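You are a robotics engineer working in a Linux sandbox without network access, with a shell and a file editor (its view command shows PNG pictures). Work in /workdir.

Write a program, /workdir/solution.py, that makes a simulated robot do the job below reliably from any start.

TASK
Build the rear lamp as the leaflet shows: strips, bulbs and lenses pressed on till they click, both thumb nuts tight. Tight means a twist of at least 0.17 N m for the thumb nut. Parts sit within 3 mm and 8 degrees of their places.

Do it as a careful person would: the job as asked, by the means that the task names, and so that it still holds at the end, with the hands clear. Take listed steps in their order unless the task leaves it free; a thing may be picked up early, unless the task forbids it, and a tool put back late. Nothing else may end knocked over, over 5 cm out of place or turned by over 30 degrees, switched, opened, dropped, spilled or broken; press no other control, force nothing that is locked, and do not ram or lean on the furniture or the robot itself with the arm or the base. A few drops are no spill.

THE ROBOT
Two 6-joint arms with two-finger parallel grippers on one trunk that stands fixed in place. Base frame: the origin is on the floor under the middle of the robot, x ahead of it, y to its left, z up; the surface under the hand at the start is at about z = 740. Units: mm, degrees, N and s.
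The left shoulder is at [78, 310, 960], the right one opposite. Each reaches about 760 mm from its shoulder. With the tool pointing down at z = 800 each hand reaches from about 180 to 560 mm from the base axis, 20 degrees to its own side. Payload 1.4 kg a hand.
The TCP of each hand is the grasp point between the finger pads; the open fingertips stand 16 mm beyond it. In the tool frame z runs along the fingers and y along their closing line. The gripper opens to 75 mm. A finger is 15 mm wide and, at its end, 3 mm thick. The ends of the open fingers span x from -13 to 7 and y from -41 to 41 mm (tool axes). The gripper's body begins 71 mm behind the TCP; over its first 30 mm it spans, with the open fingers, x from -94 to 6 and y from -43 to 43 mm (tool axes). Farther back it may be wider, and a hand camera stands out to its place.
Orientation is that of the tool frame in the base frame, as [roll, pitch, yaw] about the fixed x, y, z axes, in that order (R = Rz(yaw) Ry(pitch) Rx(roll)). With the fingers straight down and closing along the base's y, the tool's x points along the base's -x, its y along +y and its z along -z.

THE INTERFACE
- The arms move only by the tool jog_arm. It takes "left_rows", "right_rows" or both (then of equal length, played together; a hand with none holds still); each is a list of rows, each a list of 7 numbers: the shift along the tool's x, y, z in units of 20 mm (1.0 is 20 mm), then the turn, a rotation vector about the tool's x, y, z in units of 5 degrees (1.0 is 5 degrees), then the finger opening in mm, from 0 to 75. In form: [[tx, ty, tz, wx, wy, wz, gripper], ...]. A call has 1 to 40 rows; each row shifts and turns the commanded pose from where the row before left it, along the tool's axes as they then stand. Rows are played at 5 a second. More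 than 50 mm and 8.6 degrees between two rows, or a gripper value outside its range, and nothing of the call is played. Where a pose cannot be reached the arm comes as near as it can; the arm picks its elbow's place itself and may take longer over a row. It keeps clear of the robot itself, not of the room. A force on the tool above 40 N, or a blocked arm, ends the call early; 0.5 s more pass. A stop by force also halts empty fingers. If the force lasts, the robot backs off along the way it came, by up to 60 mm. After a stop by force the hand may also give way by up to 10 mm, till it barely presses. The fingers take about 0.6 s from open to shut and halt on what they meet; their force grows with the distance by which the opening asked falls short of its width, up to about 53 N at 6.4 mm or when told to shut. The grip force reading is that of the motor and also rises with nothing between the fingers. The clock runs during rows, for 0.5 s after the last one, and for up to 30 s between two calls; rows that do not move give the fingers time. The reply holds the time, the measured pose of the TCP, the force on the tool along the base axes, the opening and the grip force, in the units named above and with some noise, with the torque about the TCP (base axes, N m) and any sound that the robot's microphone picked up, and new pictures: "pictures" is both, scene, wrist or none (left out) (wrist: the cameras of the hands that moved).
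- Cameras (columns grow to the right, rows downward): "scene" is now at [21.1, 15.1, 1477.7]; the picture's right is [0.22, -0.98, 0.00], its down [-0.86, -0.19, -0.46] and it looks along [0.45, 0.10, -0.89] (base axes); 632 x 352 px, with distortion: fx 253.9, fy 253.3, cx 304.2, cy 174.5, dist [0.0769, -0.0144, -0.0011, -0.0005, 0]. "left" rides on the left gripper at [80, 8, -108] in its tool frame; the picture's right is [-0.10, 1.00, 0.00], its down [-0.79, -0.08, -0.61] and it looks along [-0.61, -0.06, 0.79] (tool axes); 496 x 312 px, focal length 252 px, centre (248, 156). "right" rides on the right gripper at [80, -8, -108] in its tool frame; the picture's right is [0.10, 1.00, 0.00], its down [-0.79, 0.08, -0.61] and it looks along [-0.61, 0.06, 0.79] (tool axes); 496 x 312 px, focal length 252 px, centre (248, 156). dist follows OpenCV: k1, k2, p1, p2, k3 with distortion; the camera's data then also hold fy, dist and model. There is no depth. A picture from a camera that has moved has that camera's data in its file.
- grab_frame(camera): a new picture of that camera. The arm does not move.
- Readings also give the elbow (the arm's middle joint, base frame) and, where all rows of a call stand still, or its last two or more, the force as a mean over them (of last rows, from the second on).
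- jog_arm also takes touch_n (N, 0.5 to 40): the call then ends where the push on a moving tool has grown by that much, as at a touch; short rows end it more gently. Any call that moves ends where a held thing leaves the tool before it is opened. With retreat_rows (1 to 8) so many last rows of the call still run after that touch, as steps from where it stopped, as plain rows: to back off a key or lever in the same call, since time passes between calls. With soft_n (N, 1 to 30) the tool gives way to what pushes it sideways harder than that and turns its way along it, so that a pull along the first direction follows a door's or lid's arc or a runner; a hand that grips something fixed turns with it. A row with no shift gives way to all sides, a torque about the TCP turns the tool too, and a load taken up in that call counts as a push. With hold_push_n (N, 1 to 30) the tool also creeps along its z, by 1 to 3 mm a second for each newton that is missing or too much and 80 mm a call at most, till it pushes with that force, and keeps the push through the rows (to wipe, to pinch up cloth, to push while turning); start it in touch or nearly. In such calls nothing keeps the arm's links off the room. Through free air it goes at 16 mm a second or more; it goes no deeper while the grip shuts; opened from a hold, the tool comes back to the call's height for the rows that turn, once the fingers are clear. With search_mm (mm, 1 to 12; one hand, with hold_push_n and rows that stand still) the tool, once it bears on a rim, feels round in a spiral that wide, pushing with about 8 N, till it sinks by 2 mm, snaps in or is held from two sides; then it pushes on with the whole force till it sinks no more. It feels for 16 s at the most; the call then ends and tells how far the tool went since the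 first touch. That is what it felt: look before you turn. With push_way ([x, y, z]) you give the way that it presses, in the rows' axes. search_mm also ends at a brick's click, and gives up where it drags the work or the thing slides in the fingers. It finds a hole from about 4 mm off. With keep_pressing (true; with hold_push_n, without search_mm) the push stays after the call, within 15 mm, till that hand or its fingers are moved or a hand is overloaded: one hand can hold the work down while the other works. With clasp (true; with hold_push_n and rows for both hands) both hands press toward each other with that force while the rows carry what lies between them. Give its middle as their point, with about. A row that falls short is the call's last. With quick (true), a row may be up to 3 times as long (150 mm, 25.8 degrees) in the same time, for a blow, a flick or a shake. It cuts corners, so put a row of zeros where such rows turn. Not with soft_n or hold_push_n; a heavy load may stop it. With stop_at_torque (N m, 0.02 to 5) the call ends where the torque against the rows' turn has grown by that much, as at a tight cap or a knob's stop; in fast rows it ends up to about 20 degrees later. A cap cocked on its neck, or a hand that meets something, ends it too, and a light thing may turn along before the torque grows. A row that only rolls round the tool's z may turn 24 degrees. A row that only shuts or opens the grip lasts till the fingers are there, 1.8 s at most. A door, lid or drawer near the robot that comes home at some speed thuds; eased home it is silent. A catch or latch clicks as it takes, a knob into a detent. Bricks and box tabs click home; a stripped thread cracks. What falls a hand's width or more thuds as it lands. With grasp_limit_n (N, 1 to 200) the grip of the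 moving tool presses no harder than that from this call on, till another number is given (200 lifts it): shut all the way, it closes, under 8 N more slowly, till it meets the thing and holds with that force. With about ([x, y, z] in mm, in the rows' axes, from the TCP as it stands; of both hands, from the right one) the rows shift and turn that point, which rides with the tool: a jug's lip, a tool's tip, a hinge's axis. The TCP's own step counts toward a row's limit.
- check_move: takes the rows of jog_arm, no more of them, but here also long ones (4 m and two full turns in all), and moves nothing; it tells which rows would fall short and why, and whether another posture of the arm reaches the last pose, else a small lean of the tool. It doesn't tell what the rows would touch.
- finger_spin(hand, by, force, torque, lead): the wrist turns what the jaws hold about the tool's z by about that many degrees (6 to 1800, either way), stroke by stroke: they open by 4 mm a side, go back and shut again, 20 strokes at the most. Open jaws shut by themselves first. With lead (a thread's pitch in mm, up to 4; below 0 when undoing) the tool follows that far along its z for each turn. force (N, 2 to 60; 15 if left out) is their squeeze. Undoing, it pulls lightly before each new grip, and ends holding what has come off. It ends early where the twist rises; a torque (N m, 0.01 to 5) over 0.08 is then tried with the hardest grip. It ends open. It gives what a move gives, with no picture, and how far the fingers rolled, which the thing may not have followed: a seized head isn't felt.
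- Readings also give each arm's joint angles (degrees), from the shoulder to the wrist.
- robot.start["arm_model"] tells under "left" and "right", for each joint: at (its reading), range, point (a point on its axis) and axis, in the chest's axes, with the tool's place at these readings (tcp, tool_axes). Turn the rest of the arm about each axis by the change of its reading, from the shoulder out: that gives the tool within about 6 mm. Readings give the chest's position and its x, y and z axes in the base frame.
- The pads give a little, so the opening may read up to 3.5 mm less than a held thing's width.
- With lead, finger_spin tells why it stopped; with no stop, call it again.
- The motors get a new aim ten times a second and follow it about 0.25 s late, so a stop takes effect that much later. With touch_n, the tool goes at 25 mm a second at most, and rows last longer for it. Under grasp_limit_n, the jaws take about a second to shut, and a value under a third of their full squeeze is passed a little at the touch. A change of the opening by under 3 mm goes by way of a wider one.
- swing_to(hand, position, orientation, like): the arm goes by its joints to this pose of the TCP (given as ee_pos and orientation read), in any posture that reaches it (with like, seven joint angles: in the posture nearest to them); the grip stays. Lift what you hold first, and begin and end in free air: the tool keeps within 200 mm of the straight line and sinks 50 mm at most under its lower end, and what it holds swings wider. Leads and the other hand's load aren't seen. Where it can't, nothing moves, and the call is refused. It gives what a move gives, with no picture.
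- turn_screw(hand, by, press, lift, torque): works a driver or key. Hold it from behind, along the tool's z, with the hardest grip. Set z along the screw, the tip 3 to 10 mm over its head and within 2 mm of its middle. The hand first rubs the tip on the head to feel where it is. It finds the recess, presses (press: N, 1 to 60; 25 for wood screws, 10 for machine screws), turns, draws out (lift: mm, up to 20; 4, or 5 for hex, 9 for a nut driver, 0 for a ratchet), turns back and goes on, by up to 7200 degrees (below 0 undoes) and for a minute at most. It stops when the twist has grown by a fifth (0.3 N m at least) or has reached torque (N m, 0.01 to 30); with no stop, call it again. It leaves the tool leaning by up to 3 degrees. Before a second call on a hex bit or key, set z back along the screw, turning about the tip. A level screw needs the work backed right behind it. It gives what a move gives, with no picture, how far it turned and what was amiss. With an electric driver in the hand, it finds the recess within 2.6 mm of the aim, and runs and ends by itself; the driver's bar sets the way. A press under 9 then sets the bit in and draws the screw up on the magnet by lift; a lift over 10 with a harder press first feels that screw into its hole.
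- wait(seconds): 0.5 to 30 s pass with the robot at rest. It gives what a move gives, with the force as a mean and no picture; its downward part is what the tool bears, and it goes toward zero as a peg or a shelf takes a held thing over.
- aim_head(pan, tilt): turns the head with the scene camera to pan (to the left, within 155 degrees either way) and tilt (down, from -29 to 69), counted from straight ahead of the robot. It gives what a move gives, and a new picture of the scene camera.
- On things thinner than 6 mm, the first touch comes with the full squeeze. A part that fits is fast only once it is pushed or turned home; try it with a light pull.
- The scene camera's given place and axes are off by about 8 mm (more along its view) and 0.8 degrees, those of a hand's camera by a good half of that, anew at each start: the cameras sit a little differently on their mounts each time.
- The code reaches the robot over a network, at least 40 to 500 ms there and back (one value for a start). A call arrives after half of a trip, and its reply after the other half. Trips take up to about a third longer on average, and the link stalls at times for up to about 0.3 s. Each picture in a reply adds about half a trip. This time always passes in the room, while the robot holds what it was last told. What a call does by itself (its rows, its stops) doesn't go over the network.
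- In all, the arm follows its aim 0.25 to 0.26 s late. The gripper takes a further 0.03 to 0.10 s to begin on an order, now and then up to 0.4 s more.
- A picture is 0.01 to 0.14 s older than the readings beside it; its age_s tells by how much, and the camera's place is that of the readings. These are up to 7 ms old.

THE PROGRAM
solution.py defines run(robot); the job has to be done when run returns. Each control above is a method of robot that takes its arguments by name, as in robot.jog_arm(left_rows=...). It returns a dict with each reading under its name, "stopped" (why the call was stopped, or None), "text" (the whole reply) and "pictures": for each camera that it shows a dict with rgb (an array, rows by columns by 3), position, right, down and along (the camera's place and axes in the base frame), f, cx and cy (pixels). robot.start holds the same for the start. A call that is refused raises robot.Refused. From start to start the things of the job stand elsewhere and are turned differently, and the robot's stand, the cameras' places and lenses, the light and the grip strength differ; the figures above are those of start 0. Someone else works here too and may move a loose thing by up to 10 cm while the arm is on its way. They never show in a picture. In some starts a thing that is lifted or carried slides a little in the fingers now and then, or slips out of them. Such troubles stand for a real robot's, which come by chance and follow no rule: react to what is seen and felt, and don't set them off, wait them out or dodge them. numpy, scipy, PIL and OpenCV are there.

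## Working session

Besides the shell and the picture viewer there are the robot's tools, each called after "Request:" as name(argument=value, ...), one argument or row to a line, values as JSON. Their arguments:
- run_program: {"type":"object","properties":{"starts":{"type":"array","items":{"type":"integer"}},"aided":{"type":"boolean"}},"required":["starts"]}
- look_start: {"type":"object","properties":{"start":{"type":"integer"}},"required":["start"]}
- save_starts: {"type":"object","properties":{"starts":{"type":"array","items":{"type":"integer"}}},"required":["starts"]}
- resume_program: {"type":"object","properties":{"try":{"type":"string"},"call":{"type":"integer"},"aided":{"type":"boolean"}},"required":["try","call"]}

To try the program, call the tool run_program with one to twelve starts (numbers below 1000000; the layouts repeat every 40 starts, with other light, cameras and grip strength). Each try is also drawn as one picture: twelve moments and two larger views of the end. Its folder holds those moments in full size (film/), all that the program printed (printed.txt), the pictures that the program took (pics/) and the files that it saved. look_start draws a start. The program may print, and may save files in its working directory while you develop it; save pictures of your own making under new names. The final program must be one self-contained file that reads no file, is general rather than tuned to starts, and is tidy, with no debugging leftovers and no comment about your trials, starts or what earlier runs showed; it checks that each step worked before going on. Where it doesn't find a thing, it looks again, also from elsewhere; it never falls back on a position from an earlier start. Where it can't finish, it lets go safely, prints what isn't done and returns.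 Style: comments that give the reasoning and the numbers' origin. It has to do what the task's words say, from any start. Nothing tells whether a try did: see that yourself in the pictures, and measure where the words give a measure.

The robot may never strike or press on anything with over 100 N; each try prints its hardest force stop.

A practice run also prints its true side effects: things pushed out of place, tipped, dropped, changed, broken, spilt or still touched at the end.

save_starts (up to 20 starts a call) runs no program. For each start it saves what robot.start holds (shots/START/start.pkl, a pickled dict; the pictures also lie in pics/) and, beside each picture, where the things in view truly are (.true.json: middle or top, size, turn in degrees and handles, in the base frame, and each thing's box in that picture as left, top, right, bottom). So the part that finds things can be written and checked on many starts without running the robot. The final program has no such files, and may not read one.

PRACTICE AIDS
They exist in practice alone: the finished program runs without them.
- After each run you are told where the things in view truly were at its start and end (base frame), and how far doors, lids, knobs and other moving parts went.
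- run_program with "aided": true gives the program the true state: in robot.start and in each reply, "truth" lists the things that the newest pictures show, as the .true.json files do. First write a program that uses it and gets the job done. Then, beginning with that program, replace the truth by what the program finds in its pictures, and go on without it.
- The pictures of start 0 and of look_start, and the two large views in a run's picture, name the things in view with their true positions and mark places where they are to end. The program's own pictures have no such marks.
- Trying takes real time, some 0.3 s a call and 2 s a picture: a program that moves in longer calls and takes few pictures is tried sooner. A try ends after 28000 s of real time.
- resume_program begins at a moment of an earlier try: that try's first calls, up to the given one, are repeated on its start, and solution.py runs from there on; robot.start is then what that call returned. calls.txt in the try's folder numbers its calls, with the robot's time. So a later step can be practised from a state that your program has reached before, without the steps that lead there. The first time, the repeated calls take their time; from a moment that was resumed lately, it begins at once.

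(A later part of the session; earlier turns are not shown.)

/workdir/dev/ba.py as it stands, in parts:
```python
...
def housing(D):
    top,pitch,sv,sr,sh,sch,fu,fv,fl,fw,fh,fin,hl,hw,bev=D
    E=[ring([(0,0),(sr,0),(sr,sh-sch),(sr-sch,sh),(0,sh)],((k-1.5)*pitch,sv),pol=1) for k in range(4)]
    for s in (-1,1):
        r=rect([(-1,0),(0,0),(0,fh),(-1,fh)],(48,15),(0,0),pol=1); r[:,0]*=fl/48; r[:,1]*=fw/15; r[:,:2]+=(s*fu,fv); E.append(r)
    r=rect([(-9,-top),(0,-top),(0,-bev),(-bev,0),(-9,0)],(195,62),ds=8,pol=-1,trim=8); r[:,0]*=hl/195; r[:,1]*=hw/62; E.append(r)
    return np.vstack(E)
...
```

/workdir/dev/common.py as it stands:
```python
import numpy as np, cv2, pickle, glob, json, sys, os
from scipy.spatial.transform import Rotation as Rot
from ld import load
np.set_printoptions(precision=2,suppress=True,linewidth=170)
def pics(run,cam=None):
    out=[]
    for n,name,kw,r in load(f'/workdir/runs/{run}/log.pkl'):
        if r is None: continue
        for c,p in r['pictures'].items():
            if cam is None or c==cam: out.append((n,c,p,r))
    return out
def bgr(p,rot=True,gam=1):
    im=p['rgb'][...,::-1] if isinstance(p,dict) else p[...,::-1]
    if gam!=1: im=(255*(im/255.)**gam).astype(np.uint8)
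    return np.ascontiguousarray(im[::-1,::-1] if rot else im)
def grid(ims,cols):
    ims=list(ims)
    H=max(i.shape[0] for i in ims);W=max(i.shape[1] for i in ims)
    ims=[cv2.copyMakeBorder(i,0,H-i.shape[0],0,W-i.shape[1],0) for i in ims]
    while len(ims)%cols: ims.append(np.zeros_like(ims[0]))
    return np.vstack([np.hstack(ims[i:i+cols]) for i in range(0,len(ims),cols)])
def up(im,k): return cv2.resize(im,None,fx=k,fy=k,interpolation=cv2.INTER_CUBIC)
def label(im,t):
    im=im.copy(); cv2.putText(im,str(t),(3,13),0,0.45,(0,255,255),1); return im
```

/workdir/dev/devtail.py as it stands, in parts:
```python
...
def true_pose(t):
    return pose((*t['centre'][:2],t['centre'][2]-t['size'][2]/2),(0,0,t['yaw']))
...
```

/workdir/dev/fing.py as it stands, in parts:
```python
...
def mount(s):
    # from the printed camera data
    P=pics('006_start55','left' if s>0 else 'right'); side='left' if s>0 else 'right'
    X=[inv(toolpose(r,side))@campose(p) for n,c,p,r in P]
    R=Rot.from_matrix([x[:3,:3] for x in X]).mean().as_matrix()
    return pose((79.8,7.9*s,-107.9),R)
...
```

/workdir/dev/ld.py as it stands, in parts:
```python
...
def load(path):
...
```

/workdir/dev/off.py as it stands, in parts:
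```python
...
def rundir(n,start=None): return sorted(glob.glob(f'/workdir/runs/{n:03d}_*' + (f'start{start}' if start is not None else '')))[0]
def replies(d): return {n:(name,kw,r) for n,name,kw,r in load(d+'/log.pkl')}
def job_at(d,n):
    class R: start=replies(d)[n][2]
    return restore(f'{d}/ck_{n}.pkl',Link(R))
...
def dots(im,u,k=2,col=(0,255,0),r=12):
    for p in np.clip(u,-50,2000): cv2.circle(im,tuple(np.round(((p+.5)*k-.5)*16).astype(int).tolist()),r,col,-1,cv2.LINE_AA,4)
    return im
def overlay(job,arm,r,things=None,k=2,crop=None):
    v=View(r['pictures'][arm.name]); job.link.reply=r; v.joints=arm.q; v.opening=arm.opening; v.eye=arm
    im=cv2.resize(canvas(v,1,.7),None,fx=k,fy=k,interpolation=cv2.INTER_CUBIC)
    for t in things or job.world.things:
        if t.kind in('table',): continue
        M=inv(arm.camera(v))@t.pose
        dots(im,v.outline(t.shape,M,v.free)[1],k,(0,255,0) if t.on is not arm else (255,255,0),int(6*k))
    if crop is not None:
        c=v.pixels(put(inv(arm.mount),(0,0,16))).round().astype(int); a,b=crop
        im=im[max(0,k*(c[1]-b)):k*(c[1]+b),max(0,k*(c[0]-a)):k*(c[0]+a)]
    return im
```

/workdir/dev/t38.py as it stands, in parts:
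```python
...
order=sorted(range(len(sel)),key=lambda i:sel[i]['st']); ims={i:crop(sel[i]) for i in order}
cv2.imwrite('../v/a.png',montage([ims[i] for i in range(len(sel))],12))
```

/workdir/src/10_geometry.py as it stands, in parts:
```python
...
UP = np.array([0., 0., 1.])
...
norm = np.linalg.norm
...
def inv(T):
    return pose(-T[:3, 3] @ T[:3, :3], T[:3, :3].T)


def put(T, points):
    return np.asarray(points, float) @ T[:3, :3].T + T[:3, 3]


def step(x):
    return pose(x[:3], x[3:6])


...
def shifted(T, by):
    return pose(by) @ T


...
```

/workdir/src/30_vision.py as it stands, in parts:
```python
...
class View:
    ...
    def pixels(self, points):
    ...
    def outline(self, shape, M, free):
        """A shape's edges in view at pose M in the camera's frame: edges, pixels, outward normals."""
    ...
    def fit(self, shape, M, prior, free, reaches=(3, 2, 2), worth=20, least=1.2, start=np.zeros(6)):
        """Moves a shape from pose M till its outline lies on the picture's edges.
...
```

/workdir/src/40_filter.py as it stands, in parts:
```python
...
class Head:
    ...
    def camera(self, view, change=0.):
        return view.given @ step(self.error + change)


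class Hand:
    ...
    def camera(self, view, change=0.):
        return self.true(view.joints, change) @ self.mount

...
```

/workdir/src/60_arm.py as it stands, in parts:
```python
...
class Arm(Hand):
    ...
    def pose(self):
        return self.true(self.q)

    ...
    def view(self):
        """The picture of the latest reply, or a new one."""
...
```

Request:
resume_program(
  try="019_start0",
  call=49,
  aided=true,
)

```text
start 0: the program ran to its end; ended at 573 s after 239 calls; force stops 0; side effects: none; picture: runs/023_start0/film.png
truly, at the start (base frame, mm): lamp housing middle [435.0, 150.0, 764.0], turned -90.0 degrees; reflector cup middle [550.0, 251.0, 747.0], turned -39.0 degrees; reflector cup middle [522.0, 471.0, 747.0], turned 138.0 degrees; reflector cup middle [577.0, -154.0, 747.0], turned -86.0 degrees; reflector cup middle [578.0, 25.0, 747.0], turned 146.0 degrees; bezel middle [299.0, 129.0, 744.0], turned 91.0 degrees; orange bulb middle [336.0, -102.0, 757.0], turned 132.0 degrees; orange lens middle [431.0, 419.0, 760.0], turned -159.0 degrees; red bulb middle [556.0, -266.0, 757.0], turned -157.0 degrees; red lens middle [618.0, 500.0, 760.0], turned -163.0 degrees; white bulb middle [375.0, -73.0, 757.0], turned 111.0 degrees; clear lens middle [252.0, 453.0, 760.0], turned 125.0 degrees; red bulb middle [379.0, -198.0, 757.0], turned -54.0 degrees; red lens middle [463.0, 556.0, 760.0], turned 178.0 degrees; thumb nut middle [533.0, 118.0, 747.0], turned 91.0 degrees; reflex strip middle [357.0, 574.0, 747.0], turned 152.0 degrees
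truly, at the end (base frame, mm): lamp housing middle [436.0, 150.0, 764.0], turned -90.0 degrees; reflector cup middle [453.0, 113.0, 771.0], turned -54.0 degrees; bezel middle [299.0, 129.0, 744.0], turned 91.0 degrees; red lens middle [454.0, 187.0, 784.0], turned 152.0 degrees; white bulb middle [454.0, 113.0, 781.0], turned 91.0 degrees; clear lens middle [454.0, 113.0, 784.0], turned 72.0 degrees; red lens middle [454.0, 39.0, 784.0], turned 106.0 degrees; thumb nut middle [533.0, 118.0, 747.0], turned 91.0 degrees; reflex strip middle [394.0, 250.0, 771.0], turned 90.0 degrees; thumb nut middle [249.0, -111.0, 747.0], turned 52.0 degrees; reflex strip middle [395.0, 50.0, 771.0], turned 90.0 degrees; leaflet middle [742.0, 118.0, 873.0], turned -84.0 degrees
strip r 65; cup l 83; cup l 99; cup r 124; cup l 143; orange bulb l 161; red bulb l 178; white bulb l 196; red bulb r 215; orange lens l 234; red lens l 252; white lens l 270; red lens l 288;
```

```bash
cd /workdir && grep -E "COMPARE|plan|blade|forget|TROUBLE|heard|felt| on \[" runs/023_start0/trace.txt | sed 's/jog_arm.*heard/heard/' | cut -c1-170 | head -90
```

```text
  49 plan strip right direct 0.0 [ 280.41 -221.01  740.04]
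  61 heard: snap
  65 CHECKPOINT strip on [82s cpu 1]
  65 plan cup left direct 10.0 [548.16 247.08 739.8 ]
  74 COMPARE cup [ 0.03 -0.94  1.19] 0.0
  83 CHECKPOINT cup on [104s cpu 3]
  83 plan cup left direct 30.0 [575.27  21.12 739.68]
  91 COMPARE cup [-0.79 -0.13 -1.97] 0.0
  95 felt [ 0.14  0.86 -0.49  0.3   0.6   0.03] 6.12 True
  99 CHECKPOINT cup on [127s cpu 4]
  99 plan cup right direct 30.0 [ 574.98 -158.11  739.95]
 108 COMPARE cup [ 1.8  -2.43  0.95] 0.0
 112 felt [ 0.64 -1.2   3.02  0.46  2.01  0.01] 7.74 False
 115 COMPARE cup [ 1.03 -1.42  0.04] 0.0
 124 CHECKPOINT cup on [178s cpu 6]
 124 plan cup left direct 10.0 [520.59 467.5  739.84]
 133 COMPARE cup [ 0.78 -0.13 -1.68] 0.0
 143 CHECKPOINT cup on [207s cpu 7]
 143 plan orange bulb left direct 30.0 [ 333.84 -106.19  740.31]
 150 blade 120 [0.47 0.49 0.48 0.49 0.52 0.51 0.49 0.55 0.52 0.53 0.53 0.56 0.78 0.7  0.71 0.57 0.53 0.51] [-0.4   0.24 -0.23  0.31  0.62  9.38]
 152 COMPARE orange bulb [ 2.55  0.32 -0.8 ] -2.08
 157 heard: snap
 161 CHECKPOINT orange bulb on [236s cpu 9]
 161 plan red bulb left direct 30.0 [ 377.17 -202.27  740.08]
 168 blade 140 [0.47 0.49 0.48 0.49 0.5  0.49 0.49 0.48 0.49 0.48 0.55 0.55 0.75 0.73 0.76 0.53 0.51 0.51] [  0.09   0.4    0.39   0.65  -0.34 -13.  ]
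 170 COMPARE red bulb [ 4.2  -0.14 -1.89] 0.16
 174 heard: snap stopped in row 3 (left hand): it sank and bears again, or is held from two sides; the commanded pose is now the measured one
 174 felt [-4.44  0.76 -1.96  0.3   0.48 -0.19] 8.3 True
 178 CHECKPOINT red bulb on [267s cpu 11]
 178 plan white bulb left direct 30.0 [372.98 -76.51 740.13]
 185 blade 100 [0.51 0.53 0.5  0.49 0.54 0.52 0.53 0.54 0.58 0.58 0.8  0.79 0.63 0.61 0.52 0.54 0.56 0.55] [-0.72 -0.65  0.84 -1.6   1.2   7.19]
 187 COMPARE white bulb [ 3.15  0.19 -1.01] -1.01
 192 heard: snap
 196 CHECKPOINT white bulb on [298s cpu 13]
 196 plan red bulb right direct 30.0 [ 554.53 -270.14  740.04]
 204 blade 10 [0.33 0.64 0.59 0.59 0.52 0.4  0.32 0.32 0.33 0.34 0.31 0.32 0.32 0.3  0.32 0.35 0.33 0.35] [ 0.36 -0.26  0.38 -0.71 -0.38 11.31]
 206 COMPARE red bulb [-1.2   0.23 -1.39] 1.47
 211 heard: snap
 215 CHECKPOINT red bulb on [346s cpu 15]
 215 plan orange lens left direct 0.0 [431.66 415.45 739.96]
 224 COMPARE orange lens [ 0.37 -0.34  0.38] 0.0
 230 heard: snap
 234 CHECKPOINT orange lens on [395s cpu 16]
 234 plan red lens left direct 30.0 [617.72 495.84 739.78]
 242 COMPARE red lens [-0.38  1.25  0.42] 0.0
 248 heard: snap
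 252 CHECKPOINT red lens on [437s cpu 17]
 252 plan white lens left direct 0.0 [252.47 451.3  740.56]
 260 COMPARE white lens [-1.6  -1.31  1.18] 0.0
 266 heard: snap
 270 CHECKPOINT white lens on [472s cpu 19]
 270 plan red lens left direct 10.0 [465.28 552.   739.88]
 278 COMPARE red lens [ 0.91 -0.28  0.39] 0.0
 284 heard: snap
 288 CHECKPOINT red lens on [507s cpu 21]
```

```bash
cd /workdir/dev && export OMP_NUM_THREADS=1 && cat > t41.py <<'E'
from off import *
d=rundir(23); R={n+49:v for n,v in replies(d).items()}; R={n:(name,kw,r) for n,name,kw,r in load(d+'/log.pkl')}
print(list(R)[:3]); ims=[]
for n,side in ((152,'left'),(170,'left'),(187,'left'),(206,'right')):
    job=job_at(d,n); arm=getattr(job,side); part=arm.held; w=job.world; r=R[n][2]; v=arm.view()
    t=min([t for t in r['truth'] if t['name'].endswith('bulb')],key=lambda t:norm(np.array(t['centre'])-part.pose[:3,3]))
    E=inv(w.housing.T)@part.pose; T=inv(job.trueH)@true_pose(t); T=shifted(E,T[:3,3]+17*UP-put(E,(0,0,17)))
    M=inv(arm.camera(v))@w.housing.T@T
    x,P,sh,cnt=v.fit(part.shape,M,np.diag(np.square([5,5,5,1,1,5])),v.inner,(4,3,2,2,2))
    print(t['size'],'tool frame est',part.T[:3,3],'true',(arm.mount@M)[:3,3],'free',(arm.mount@M@step(x))[:3,3],x[3:],'open',arm.opening)
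    c=v.pixels(put(M,(0,0,17))); h=44; k=3.4
    im=cv2.resize(cv2.getRectSubPix(bgr(r['pictures'][side],False,.6),(2*h,2*h),tuple(map(float,c))),None,fx=k,fy=k,interpolation=cv2.INTER_CUBIC)
    ims.append(im.copy()); dots(im,v.outline(part.shape,M@step(x),v.inner)[1]-c+h-.5,k,r=14); ims.append(im)
cv2.imwrite('../v/a.png',montage(ims[::2]+ims[1::2],4))
E
python t41.py; grep -E "^ +(14[4-9]|15[0-2]|16[2-9]|170) .*(bulb|at grip)" ../runs/023_start0/trace.txt | grep -v recog | cut -c1-120
```

```text
[0, 50, 51]
[18.0, 18.0, 34.0] tool frame est [14.22 -0.46 34.75] true [16.08 -0.53 32.74] free [14.42 -0.41 34.17] [-0.02  0.33 -0.83] open 16.5
[18.0, 18.0, 34.0] tool frame est [12.51 -0.37 32.09] true [15.24 -0.67 28.39] free [12.55 -0.43 31.77] [ 0.31  0.61 -0.35] open 16.7
[18.0, 18.0, 34.0] tool frame est [10.35 -0.11 33.32] true [12.43  1.2  31.06] free [ 9.9  -0.29 33.88] [ 0.03  0.35 -0.44] open 16.7
[18.0, 18.0, 34.0] tool frame est [12.29  0.07 33.74] true [12.72 -0.2  31.96] free [11.65  0.18 34.75] [ 0.04 -0.23 -0.74] open 16.5
 144    obs l orange bulb n34 sh1.00 d1.6 [-0.1 -0.9  0.7 -0.2  0.1  0. ]
 144    obs l white bulb n34 sh0.74 d0.9 [-0.1 -0.1 -0.1 -0.   0.   0.2]
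 145    obs l orange bulb n34 sh1.00 d1.8 [ 0.5  0.3 -0.5  0.1 -0.1 -0.2]
 146 at grip [-1.6   0.32 -2.39 -0.23 -0.21  0.08]
 150    obs l orange bulb n74 sh0.89 d0.6 [-0.2  0.3 -0.2  0.4  0.3  0.5]
 151    obs l orange bulb n73 sh0.90 d0.7 [-0.3  0.1 -0.2  0.1  0.1 -0. ]
 152    obs l orange bulb n73 sh0.82 d0.7 [-0.  -0.   0.1 -0.   0.2 -0.1]
 152 CHECKPOINT orange bulb over [224s cpu 9]
 152 COMPARE orange bulb [ 2.55  0.32 -0.8 ] -2.08
 162    obs l red bulb n34 sh1.00 d1.4 [-0.4 -0.1  0.5 -0.   0.1 -0.2]
 163    obs l red bulb n34 sh1.00 d1.6 [ 0.7 -1.2  1.6 -0.2 -0.1  0.3]
 164 at grip [-0.44  0.88 -0.13  0.07 -0.39 -0.12]
 168    obs l red bulb n75 sh0.93 d0.7 [-0.3  0.4  0.4  0.6  0.1 -0.3]
 169    obs l red bulb n75 sh0.88 d0.7 [-0.4  0.1 -0.2 -0.1  0.3  0.1]
 170    obs l red bulb n75 sh0.80 d0.8 [-0.1  0.   0.1  0.   0.4  0.1]
 170 CHECKPOINT red bulb over [255s cpu 11]
 170 COMPARE red bulb [ 4.2  -0.14 -1.89] 0.16
```

View /workdir/v/a.png

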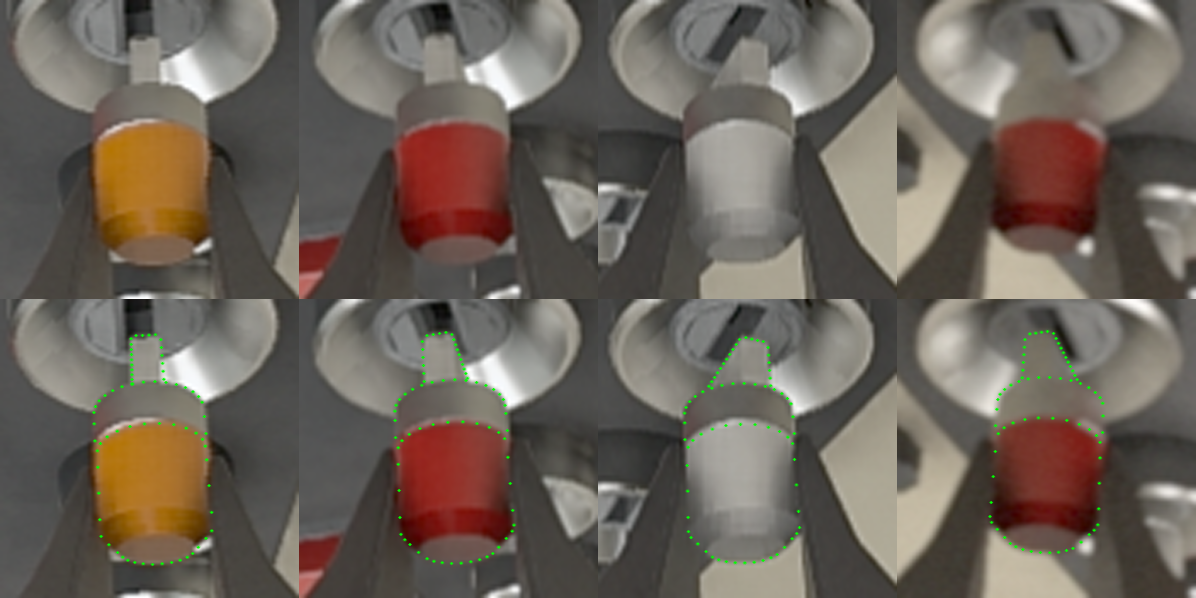

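```bash
cd /workdir && ls && wc -l src/* exp/*.py dev/*.py && cat src/00_head.py src/10_geometry.py src/20_shapes.py src/25_parts.py
```

```text
dev
exp
lay.py
lay2.py
pics
runs
shots
solution.py
src
start0
v
v.png
     7 src/00_head.py
   136 src/10_geometry.py
    90 src/20_shapes.py
   235 src/25_parts.py
   187 src/30_vision.py
   138 src/40_filter.py
   209 src/50_world.py
    92 src/55_room.py
   146 src/60_arm.py
   134 src/65_planning.py
   201 src/70_handling.py
   146 src/75_search.py
    15 exp/base.py
    11 exp/e1.py
    17 exp/e2.py
    31 exp/e3.py
    26 exp/e4.py
    12 exp/e5.py
     7 exp/e6.py
    12 exp/e7.py
    17 exp/e8.py
    10 exp/e9.py
    62 dev/arm0.py
    34 dev/ba.py
    34 dev/ba2.py
    33 dev/base0.py
     6 dev/build.py
    27 dev/bundle.py
    31 dev/cal1.py
    24 dev/common.py
    25 dev/cu.py
    32 dev/cu2.py
    12 dev/devhead.py
    49 dev/devtail.py
     7 dev/ed.py
    32 dev/fing.py
    59 dev/fing2.py
   111 dev/geo0.py
    14 dev/kin0.py
     9 dev/ld.py
    15 dev/logwrap.py
    16 dev/mont.py
    25 dev/off.py
    15 dev/ortho.py
    16 dev/reach.py
    34 dev/replay.py
    12 dev/sol.py
    14 dev/t1.py
    24 dev/t10.py
    20 dev/t11.py
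    20 dev/t12.py
     8 dev/t13.py
    22 dev/t14.py
    40 dev/t15.py
     8 dev/t16.py
    23 dev/t17.py
    28 dev/t18.py
    24 dev/t18h.py
    20 dev/t19.py
    15 dev/t2.py
     9 dev/t20.py
    20 dev/t21.py
    31 dev/t22.py
    39 dev/t23.py
     8 dev/t24.py
    14 dev/t25.py
    17 dev/t26.py
    10 dev/t27.py
    36 dev/t28.py
    11 dev/t29.py
    22 dev/t3.py
    17 dev/t30.py
    14 dev/t31.py
    11 dev/t32.py
    25 dev/t33.py
    29 dev/t34.py
    49 dev/t35.py
    14 dev/t36.py
    30 dev/t37.py
    11 dev/t38.py
    42 dev/t39.py
    26 dev/t4.py
    15 dev/t40.py
    14 dev/t41.py
    16 dev/t5.py
    13 dev/t6.py
    13 dev/t7.py
    15 dev/t8.py
    15 dev/t9.py
  3465 total
"""Builds the rear lamp: strips, reflector cups, bulbs, lenses, bezel, thumb nuts.

Lengths are in mm, angles in degrees, forces in N; a pose is a 4 x 4 matrix.
"""
import cv2
import numpy as np


# ---------------------------------------------------------------- geometry

UP = np.array([0., 0., 1.])
DOWN = np.diag([-1., 1., -1.])      # tool axes with the fingers straight down
norm = np.linalg.norm


def rot(vector):
    return cv2.Rodrigues(np.radians(np.asarray(vector, float)))[0]


def pose(point=(0, 0, 0), turn=(0, 0, 0)):
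    T = np.eye(4)
    T[:3, :3] = turn if np.ndim(turn) == 2 else rot(turn)
    T[:3, 3] = point
    return T


def inv(T):
    return pose(-T[:3, 3] @ T[:3, :3], T[:3, :3].T)


def put(T, points):
    return np.asarray(points, float) @ T[:3, :3].T + T[:3, 3]


def step(x):
    return pose(x[:3], x[3:6])


def gap(A, B):
    """The step (shift, rotation vector) that leads from pose A to pose B, in A's axes."""
    D = inv(A) @ B
    w = np.array([D[2, 1] - D[1, 2], D[0, 2] - D[2, 0], D[1, 0] - D[0, 1]]) / 2
    angle = np.degrees(np.arctan2(norm(w), (np.trace(D) - 2) / 2))
    return np.concatenate([D[:3, 3], w * angle / max(norm(w), 1e-12)])


def spin(yaw):
    return pose(turn=(0, 0, yaw))


def shifted(T, by):
    return pose(by) @ T


def raised(T, by):
    return shifted(T, (0, 0, by))


def heading(vector):
    return np.degrees(np.arctan2(vector[1], vector[0]))


def along(yaw):
    return np.array([np.cos(np.radians(yaw)), np.sin(np.radians(yaw)), 0.])


def wrap(angle, period=360):
    return (angle + period / 2) % period - period / 2


def lean(T):
    """Angle between a pose's z axis and the vertical."""
    return np.degrees(np.arccos(np.clip(T[2, 2], -1, 1)))


def apart(A, B):
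    return norm(A[:2, 3] - B[:2, 3])


def tool_pose(point, yaw=0, tilt=0):
    """Fingers down, closing line level; tilt swings the fingertips forward, towards yaw."""
    return pose(point, rot((0, 0, yaw)) @ rot((0, -tilt, 0)) @ DOWN)


def slopes(function, size, h=0.01):
    """Jacobian of a function of a vector, at zero."""
    f0 = function(np.zeros(size))
    return np.stack([(function(h * e) - f0) / h for e in np.eye(size)], -1)


# ---------------------------------------------------------------- kinematics
# Axes, link lengths and ranges are those of robot.start["arm_model"]. sign is +1 for the
# left arm and -1 for the right. The joints: turret, shoulder, elbow, wrist pitch, yaw, roll.

JOINT_LOW = np.array([-148., -88., 2., -88., 2., -118.])
JOINT_HIGH = np.array([173., 118., 175., 88., 178., 118.])
UPPER_ARM, FOREARM, FOREARM_BEND = 264., np.hypot(245, 60), np.degrees(np.arctan2(60, 245))
WRIST_LINK = 74.
WRIST_IN_TOOL = np.array([-44., 0., -166.3])


def shoulder(sign):
    return np.array([60., 300. * sign, 960.])


def chain(sign, q):
    """Poses of shoulder, elbow, wrist pitch joint, wrist centre and tool."""
    frames = [pose(shoulder(sign), (0, 0, -sign * q[0])) @ pose((20, 0, 0), (0, q[1], 0))]
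    for link in (pose((0, 0, UPPER_ARM), (0, q[2] - 90, 0)),
                 pose((245, 0, 60), (0, q[3] - 90, 0)),
                 pose((0, 0, -WRIST_LINK), rot((sign * (q[4] - 90), 0, 0)) @ rot((0, 0, sign * q[5]))),
                 pose(WRIST_IN_TOOL, DOWN)):
        frames.append(frames[-1] @ link)
    return frames


def forward(sign, q):
    return chain(sign, q)[-1]


def joints(sign, T):
    """Joint angles for a tool pose; beyond reach the elbow comes out past its range."""
    wrist = put(T, WRIST_IN_TOOL) - shoulder(sign)
    turret = heading(wrist)
    Q = rot((0, 0, -turret)) @ T[:3, :3] @ DOWN
    pitch = np.arctan2(Q[0, 2], Q[2, 2])
    r = norm(wrist[:2]) + WRIST_LINK * np.sin(pitch) - 20
    z = wrist[2] + WRIST_LINK * np.cos(pitch)
    d = np.hypot(r, z)
    at_shoulder, at_elbow = np.degrees(np.arccos(np.clip(
        [(UPPER_ARM ** 2 + d * d - FOREARM ** 2) / (2 * UPPER_ARM * d),
         (UPPER_ARM ** 2 + FOREARM ** 2 - d * d) / (2 * UPPER_ARM * FOREARM)], -1, 1)))
    upper = 90 - heading((r, z)) - at_shoulder
    elbow = 180 + FOREARM_BEND - at_elbow
    return np.array([-sign * turret, upper, elbow, wrap(np.degrees(pitch) - upper - elbow + 180),
                     90 - sign * np.degrees(np.arcsin(np.clip(Q[1, 2], -1, 1))),
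                     sign * heading((Q[1, 1], Q[1, 0]))])


def joint_room(q):
    """Degrees left to the nearest joint limit; the elbow also has to stay bent by 20."""
    return min((q - JOINT_LOW).min(), (JOINT_HIGH - q).min(), q[2] - FOREARM_BEND - 17)


# ---------------------------------------------------------------- shapes
# All sizes were measured in pictures of the hand cameras. A part's origin is the middle
# of its underside.

# Which way the colour changes from outside an edge to inside it (red, green, blue).
ANY, REDDER = (0, 0, 0), (.77, -.45, -.45)
LIGHTER, DARKER = (.58, .58, .58), (-.58, -.58, -.58)


def circle(r, z, count=16, at=(0, 0), start=0., stop=360.):
    a = np.radians(start + (np.arange(count) + .5) * (stop - start) / count)
    return np.c_[at[0] + r * np.cos(a), at[1] + r * np.sin(a), np.full(count, float(z))]


def grid(xs, ys, zs):
    return np.array(np.meshgrid(xs, ys, zs), float).reshape(3, -1).T


def solid(bottom, top, half=(0, 0), radius=0., at=(0, 0), bore=-1e3):
    """An upright block with rounded corners: a box, a cylinder or, with a bore, a ring."""
    return [*at, (bottom + top) / 2, *half, (top - bottom) / 2, radius, bore]


class Shape:
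    """What a camera sees of a thing.

    An edge is a row of: point, the normals of the two faces that meet there, the change
    of colour across it, whether it also shows while both faces are in view (then the
    second one counts as inside), and how far it can be trusted.
    """

    def __init__(self):
        self.edges = np.zeros((0, 14))
        self.lumps = []     # convex point sets; they hide what lies behind them
        self.drums = []     # (radius, bottom, top) about the z axis: hide the thing's own edges
        self.probes = []    # (points, {tint: weight}): colours expected in and around it
        self.solids = []    # what the arms must keep clear of, see solid()

    def add(self, points, first, second, change, crease=False, trust=1.):
        columns = [np.broadcast_to(c, (len(points), 3)) for c in (points, first, second, change)]
        flags = np.broadcast_to((crease, trust), (len(points), 2))
        self.edges = np.vstack([self.edges, np.c_[(*columns, flags)]])

    def turned(self, profile, change, at=(0, 0), count=32, creases=(), sides=()):
        """A body of revolution; the profile's (radius, z) run with the material on the left."""
        profile = np.array(profile, float)
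        d = np.diff(profile, axis=0)
        normals = np.c_[d[:, 1], -d[:, 0]] / norm(d, axis=1)[:, None]
        for i in range(1, len(profile) - 1):
            first, second = (circle(*n, count) for n in normals[i - 1:i + 1])
            self.add(circle(*profile[i], count, at), first, second, change, i in creases)
        for i in sides:     # a round wall shows its outline on one of many lines
            facets = circle(*normals[i], 72)
            lines = max(2, round(norm(d[i]) / 4))
            for share in (np.arange(lines) + .5) / lines:
                self.add(circle(*(profile[i] + share * d[i]), 72, at, 2.5, 362.5),
                         facets, np.roll(facets, -1, 0), change)

    def boxed(self, half, profile, change, at=(0, 0), spacing=4., trim=2.):
        """A rectangular body; the profile's (offset from the rectangle, z) run upwards."""
        profile = np.array(profile, float)
        d = np.diff(profile, axis=0)
        normals = np.c_[d[:, 1], -d[:, 0]] / norm(d, axis=1)[:, None]
        for side in range(4):
            out, run = along(90 * side), along(90 * side + 90)
            length = half[1 - side % 2] - trim
            row = np.linspace(-length, length, int(2 * length / spacing) + 2)[:, None] * run
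            for i in range(1, len(profile) - 1):
                middle = out * (half[side % 2] + profile[i, 0]) + (*at, profile[i, 1])
                first, second = (out * n[0] + UP * n[1] for n in normals[i - 1:i + 1])
                self.add(middle + row, first, second, change)

    def keep(self, test):
        self.edges = self.edges[test(*self.edges[:, :3].T)]

    def visible(self, eye):
        """The edges that make an outline as seen from this point."""
        edges = self.edges
        ray = eye - edges[:, :3]
        first, second = (ray * edges[:, 3:6]).sum(1), (ray * edges[:, 6:9]).sum(1)
        edges = edges[(first * second < 0) | ((edges[:, 12] > 0) & (first > 0) & (second > 0))]
        for radius, bottom, top in self.drums:
            point, ray = edges[:, :3], eye - edges[:, :3]
            enter, leave = (np.maximum(z - point[:, 2], 0) / ray[:, 2] for z in (bottom, top))
            nearest = -(point[:, :2] * ray[:, :2]).sum(1) / (ray[:, :2] ** 2).sum(1)
            passes = point[:, :2] + np.clip(nearest, enter, leave)[:, None] * ray[:, :2]
            edges = edges[(norm(passes, axis=1) > radius - .3) | (point[:, 2] > top - .1)]
        return edges


TABLE = 740.            # given with the task; the filter absorbs what it is off by
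TABLE_HALF = np.array([650., 350.])
# The leaflet leans back from its foot line, its x axis; it is read from the side of -y.
LEAFLET_HALF = np.array([210., 148.5])
LEAFLET_FACE = pose(turn=(60, 0, 0)) @ pose((0, LEAFLET_HALF[1], 0))
DECK = 24.              # top of the housing above the table
SOCKETS = [(u, 18) for u in (-111, -37, 37, 111)]     # in the housing's frame, TURN to FOG
FRAMES = [(u, -41) for u in (-100, 100)]
STUDS = [(u, 18) for u in (-175, 175)]
RACK = [(u, 0) for u in (-65.5, -21.8, 21.8, 65.5)]     # the bulb rack's slots, 6 mm above the table
LIGHTS = ["orange", "red", "white", "red"]              # the leaflet's colours, TURN to FOG


def surround(r, bottom, top, margin):
    """Points just outside the outline of an upright cylinder whose x axis faces the camera."""
    return np.vstack([circle(r + margin, top, 8, start=80, stop=280),
                      circle(r + margin, bottom, 8, start=-100, stop=100)])


def drum(r, bottom, top, at=(0, 0)):
    return np.vstack([circle(r, bottom, 16, at), circle(r, top, 16, at)])


def rim(half, z, count=10):
    """Points along a rectangle."""
    return np.vstack([grid(np.linspace(-half[0], half[0], count), (-half[1], half[1]), [z]),
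                      grid((-half[0], half[0]), np.linspace(-half[1], half[1], count // 2), [z])])


def bulb_shape(colour):
    shape = Shape()
    shape.turned([(0, 16.9), (8.7, 16.9), (8.7, 30.8), (5.9, 34), (0, 34)],
                 ANY if colour == "white" else REDDER, count=24, sides=[1, 2])
    shape.lumps = [drum(9, 2, 34)]
    shape.solids = [solid(0, 34, radius=9)]
    shape.probes = [(np.vstack([circle(5.5, z, 6) for z in (20, 26, 31)]), {colour: 1}),
                    (surround(9, 12, 33, 4), {colour: -1})]
    return shape


def bladed_shape(colour):
    """A bulb with its grey collar and flat blade, which show well against the dark housing only."""
    shape = bulb_shape(colour)
    shape.turned([(0, 9.6), (9, 9.6), (9, 16), (9, 17)], ANY, sides=[1])
    shape.boxed((7.9, 2.35), [(-1, 0), (0, 0), (0, 9)], LIGHTER, spacing=1.5, trim=.8)
    for x, y in grid((-1, 1), (-1, 1), [0])[:, :2]:
        shape.add(grid([7.9 * x], [2.35 * y], np.arange(1, 9, 1.5)), (x, 0, 0), (0, y, 0), LIGHTER)
    shape.drums = [(9, 9.6, 10.6)]
    return shape


def lens_shape(colour):
    shape = Shape()
    shape.turned([(0, 0), (28.7, 0), (28.7, 3.2), (26, 3.2), (26, 36.6), (21.7, 40), (0, 40)],
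                 ANY if colour == "white" else REDDER, count=48, sides=[3])
    shape.drums = [(25.8, 0, 36.6)]
    shape.lumps = [np.vstack([circle(29, 0), circle(27, 39)])]
    shape.solids = [solid(0, 40, radius=26), solid(0, 3.2, radius=28.7)]
    shape.probes = [(np.vstack([circle(21, 38, 12), circle(10, 38, 4), circle(22, 8, 8)]), {colour: 1}),
                    (surround(27, 0, 39, 6), {colour: -1})]
    return shape


def cup_shape():
    shape = Shape()
    shape.turned([(0, 0), (21.7, 0), (21.5, 15), (0, 15)], ANY, count=40)
    shape.edges[:40, 13] = .3       # its side mirrors the table
    shape.add(circle(12.4, 4.3, 32), -circle(1, 0, 32), circle(-.3, .95, 32), ANY, True)
    shape.lumps = [drum(21.5, 0, 15)]
    shape.solids = [solid(0, 15, radius=21.5, bore=19), solid(0, 9, radius=21.5, bore=13)]
    shape.probes = [(np.vstack([circle(19.5, 14, 14), circle(16, 8, 10, start=70, stop=290)]),
                     {"table": -.6, "white": .4}),
                    (surround(21.5, -3, 15, 6), {"table": .6, "white": -.4})]
    return shape


def nut_shape():
    shape = Shape()
    shape.turned([(0, 4.9), (11.2, 4.9), (11.2, 15), (0, 15)], DARKER, count=24, sides=[1])
    shape.add(circle(2.8, 15, 12), -circle(1, 0, 12), UP, LIGHTER, True)
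    shape.lumps = [drum(11.5, 0, 15)]
    shape.solids = [solid(0, 15, radius=11.5)]
    shape.probes = [(np.vstack([circle(8, 14, 8), circle(8, 8, 8)]), {"dark": 1}),
                    (surround(11.5, 4, 15, 4), {"dark": -1})]
    return shape


def strip_shape():
    shape = Shape()
    shape.boxed((45, 12), [(0, .8), (0, 13.2), (-1, 13.2)], ANY)
    shape.edges[:, 12] = 1      # its sides mirror what is around, so the top stands out from them
    shape.boxed((45, 12), [(-1, .8), (0, .8), (0, 13.2)], REDDER)
    for x, y in grid((-1, 1), (-1, 1), [0])[:, :2]:
        shape.add(grid([45 * x], [12 * y], (4, 7, 10)), (x, 0, 0), (0, y, 0), REDDER)
    shape.lumps = [grid((-45, 45), (-12, 12), (0, 13))]
    shape.solids = [solid(0, 14, (45, 12))]
    shape.probes = [(rim((41, 8), 7), {"red": 1}), (rim((55, 22), 7), {"red": -1})]
    return shape


def bezel_shape():
    shape = Shape()
    rings = [(u, 0) for u, _ in SOCKETS]
    for at in rings:
        shape.turned([(0, 0), (32, 0), (32, 8.6), (0, 8.6)], ANY, at, 40)
    shape.keep(lambda x, y, z: abs(y) > 17)
    for radius, count, at in [(27.2, 40, at) for at in rings] + [(3.55, 10, (u, 0)) for u, _ in STUDS]:
        shape.add(circle(radius, 8.6, count, at), -circle(1, 0, count), UP, ANY, True)
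    for side in (-1, 1):    # the webs
        row = grid([-170, -162, -154, -146, -76, -72, -2, 2, 72, 76, 146, 154, 162, 170], [14 * side], [0])
        shape.add(row, -UP, (0, side, 0), ANY)
        shape.add(row + 8.6 * UP, (0, side, 0), UP, ANY)
    webs = [((u, 0), (10, 14)) for u in (-74, 0, 74)] + [((u, 0), (25, 14)) for u in (-163, 163)]
    shape.lumps = [grid((u - a, u + a), (-b, b), (0, 9)) for (u, _), (a, b) in webs] + [
        np.vstack([circle(r, z, 3, at, start, start + 65) for r in (27, 32) for z in (0, 9)])
        for at in rings for start in range(0, 360, 45)]
    shape.solids = [solid(0, 9, radius=32, at=at, bore=27) for at in rings] + [
        solid(0, 9, half, at=at) for at, half in webs]
    full = [circle(29.6, 7, 8, at) for at in rings] + [grid((-165, -150, -74, 0, 74, 150, 165), (-7, 7), [7])]
    clear = [circle(14, 4, 4, at) for at in rings] + [
        grid((-165, -74, 0, 74, 165), (-30, 30), [4]), grid((-200, 200), (-5, 5), [4])]
    shape.probes = [(np.vstack(full), {"grey": 1}), (np.vstack(clear), {"grey": -1})]
    return shape


def housing_shape():
    shape = Shape()
    shape.boxed((194.4, 61), [(-9, DECK - 22), (0, DECK - 22), (0, DECK - 2.3), (-2.3, DECK), (-9, DECK)],
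                DARKER, spacing=7, trim=8)
    shape.edges[:, 13] = .1     # the rounded, glossy sides give a poor outline
    for u, v in SOCKETS:
        shape.turned([(0, DECK), (11.8, DECK), (11.8, DECK + 9.6), (0, DECK + 9.6)], LIGHTER, (u, v))
        shape.edges[-64:-32, 13] = .3
        for side in (-1, 1):    # the slot
            shape.add(grid(u + np.linspace(-6, 6, 6), [v + 2.7 * side], [DECK + 8.5]),
                      (0, -side, 0), UP, LIGHTER, True)
    top = DECK + 4.5
    for at in FRAMES:           # only their top edges are sharp
        shape.boxed((48.7, 15.75), [(0, DECK), (0, top), (-1, top)], LIGHTER, at)
        shape.boxed((46.1, 13.15), [(1, top), (0, top), (0, DECK)], LIGHTER, at)
    shape.lumps = [grid((-195, 195), (-62, 62), (0, DECK))]
    shape.solids = [solid(0, DECK, (195, 62))] + [solid(0, DECK + 10, radius=12, at=at) for at in SOCKETS] + [
        solid(0, top, (49, 16), at=at) for at in FRAMES] + [solid(0, 49, radius=3, at=at) for at in STUDS]
    shape.probes = [(rim((186, 54), DECK - 3, 20), {"dark": .8}),
                    (rim((212, 80), DECK / 2, 20), {"dark": -.8}),
                    (np.vstack([circle(7, DECK + 8, 4, at) for at in SOCKETS]), {"white": .2})]
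    return shape


def rack_shape():
    shape = Shape()
    shape.boxed((89.5, 19.5), [(-1, 0), (0, 0), (0, 5.3), (-1, 5.3)], ANY, spacing=6)
    for u, _ in RACK:
        shape.turned([(0, 5.3), (11.2, 5.3), (11.2, 15), (0, 15)], ANY, (u, 0), 16)
        for side in (-1, 1):
            shape.add(grid(u + np.linspace(-6, 6, 4), [2.8 * side], [14.5]), (0, -side, 0), UP, LIGHTER, True)
    shape.solids = [solid(0, 6, (90, 20))] + [solid(0, 16, radius=12, at=at) for at in RACK]
    shape.probes = [(rim((84, 14), 5, 14), {"white": 1}), (rim((101, 31), 2, 14), {"white": -1})]
    return shape


def table_shape():
    shape = Shape()
    shape.boxed(TABLE_HALF, [(-9, -25), (0, -25), (0, 0), (-9, 0)], ANY, spacing=25)
    shape.keep(lambda x, y, z: z > -1)
    # Walls stand a little beyond the table's back and sides.
    shape.solids = [solid(-50, 0, TABLE_HALF), solid(0, 999, (999, 100), at=(0, TABLE_HALF[1] + 140))] + [
        solid(0, 999, (100, 999), at=(side * (TABLE_HALF[0] + 150), 0)) for side in (-1, 1)]
    shape.probes = [(rim(TABLE_HALF - 22, 0, 24), {"table": 1}), (rim(TABLE_HALF + 22, 0, 24), {"table": -1})]
    return shape


def leaflet_shape():
    shape = Shape()
    shape.boxed(LEAFLET_HALF, [(-9, -1), (0, -1), (0, 0), (-9, 0)], LIGHTER, spacing=10)
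    shape.edges = shape.edges[shape.edges[:, 2] == 0]
    shape.edges[:, 12] = 1
    shape.edges[:, :3] = put(LEAFLET_FACE, shape.edges[:, :3])
    for columns in (slice(3, 6), slice(6, 9)):
        shape.edges[:, columns] = shape.edges[:, columns] @ LEAFLET_FACE[:3, :3].T
    shape.lumps = [put(LEAFLET_FACE, rim(LEAFLET_HALF + 8, 0))]
    shape.solids = [solid(0, z + 20, (215, 80 - z * .289), at=(0, 75 + z * .289)) for z in range(0, 260, 20)]
    inside, outside = (put(LEAFLET_FACE, rim(LEAFLET_HALF + d, 0, 16)) for d in (-12, 14))
    shape.probes = [(inside, {"white": 1}), (outside[outside[:, 2] < 150], {"white": -1})]
    return shape


SHAPES = {("table", None): table_shape(), ("leaflet", None): leaflet_shape(),
          ("cup", None): cup_shape(), ("nut", None): nut_shape(), ("strip", None): strip_shape(),
          ("bezel", None): bezel_shape(), ("housing", None): housing_shape(), ("rack", None): rack_shape(),
          **{(kind, colour): make(colour) for colour in LIGHTS
             for kind, make in (("bulb", bulb_shape), ("bladed", bladed_shape), ("lens", lens_shape))}}
ROUND = ("bulb", "lens", "cup", "nut")
# The loose things, large ones first: how many there are, and how well colours and outline
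# have to fit. The limits lie between what the things score and what anything else does.
EVIDENT = {("bezel", None): (1, .75, .6), ("strip", None): (2, .75, .5),
           ("lens", "red"): (2, .6, .6), ("lens", "orange"): (1, .6, .6), ("lens", "white"): (1, .5, .52),
           ("cup", None): (4, .5, .55), ("rack", None): (1, .4, .57), ("nut", None): (2, .55, .66),
           ("bulb", "red"): (2, .55, .88), ("bulb", "orange"): (1, .55, .88), ("bulb", "white"): (1, .65, .7)}

# A finger's outline as the hand camera sees it, in the tool's frame: x, thickness, z.
FINGER = np.array([(6.7, 24.9, -53.3), (6.7, 7.4, -11.9), (6.5, 2.6, 16), (5.9, .1, 15.8),
                   (-4.4, .1, 15.9), (-17.3, .1, 1.5), (-47, 2.1, -31)])


def finger_shape(opening, eye):
    shape = Shape()
    for side in (-1, 1):
        corners = (FINGER + (0, opening / 2, 0)) * (1, side, 1)
        for a, b in zip(corners, corners[1:]):
            count = int(np.clip(norm(b - a) / 3, 2, 12))
            out = side * np.cross(b - a, eye - a)
            sight = np.cross(out, b - a)
            out, sight = out / norm(out), sight / norm(sight)
            shape.add(a + (np.arange(count)[:, None] + .5) / count * (b - a), out + sight, out - sight, DARKER)
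        base = grid((-60, 7), (side * opening / 2, side * (opening / 2 + 26)), [-72])
        shape.lumps += [corners[1:], np.vstack([corners[[0, 1, 5, 6]], base])]
    shape.lumps.append(grid((-94, 8), (-78, 78), (-63, -80)))
    return shape


# The plate that the arms stand on hangs over the table's front edge.
PLATE = grid((-150, 148), (-405, 405), (880, 894))


def arm_lumps(sign, q):
    """Convex bodies around an arm's links, for what it hides."""
    frames = chain(sign, q)
    knots = [shoulder(sign) - 50 * UP] + [f[:3, 3] for f in frames[:4]] + [put(frames[4], (-44, 0, -80))]
    ball = np.vstack([np.eye(3), -np.eye(3), grid((-1, 1), (-1, 1), (-1, 1)) / 1.73]) * 62
    return [np.vstack([a + ball, b + ball]) for a, b in zip(knots, knots[1:])] + [
        put(frames[4], grid((-94, 10), (-65, 65), (-100, 16))),
        put(frames[4], grid((-20, 108), (-25, 25), (-140, -95)))]
```

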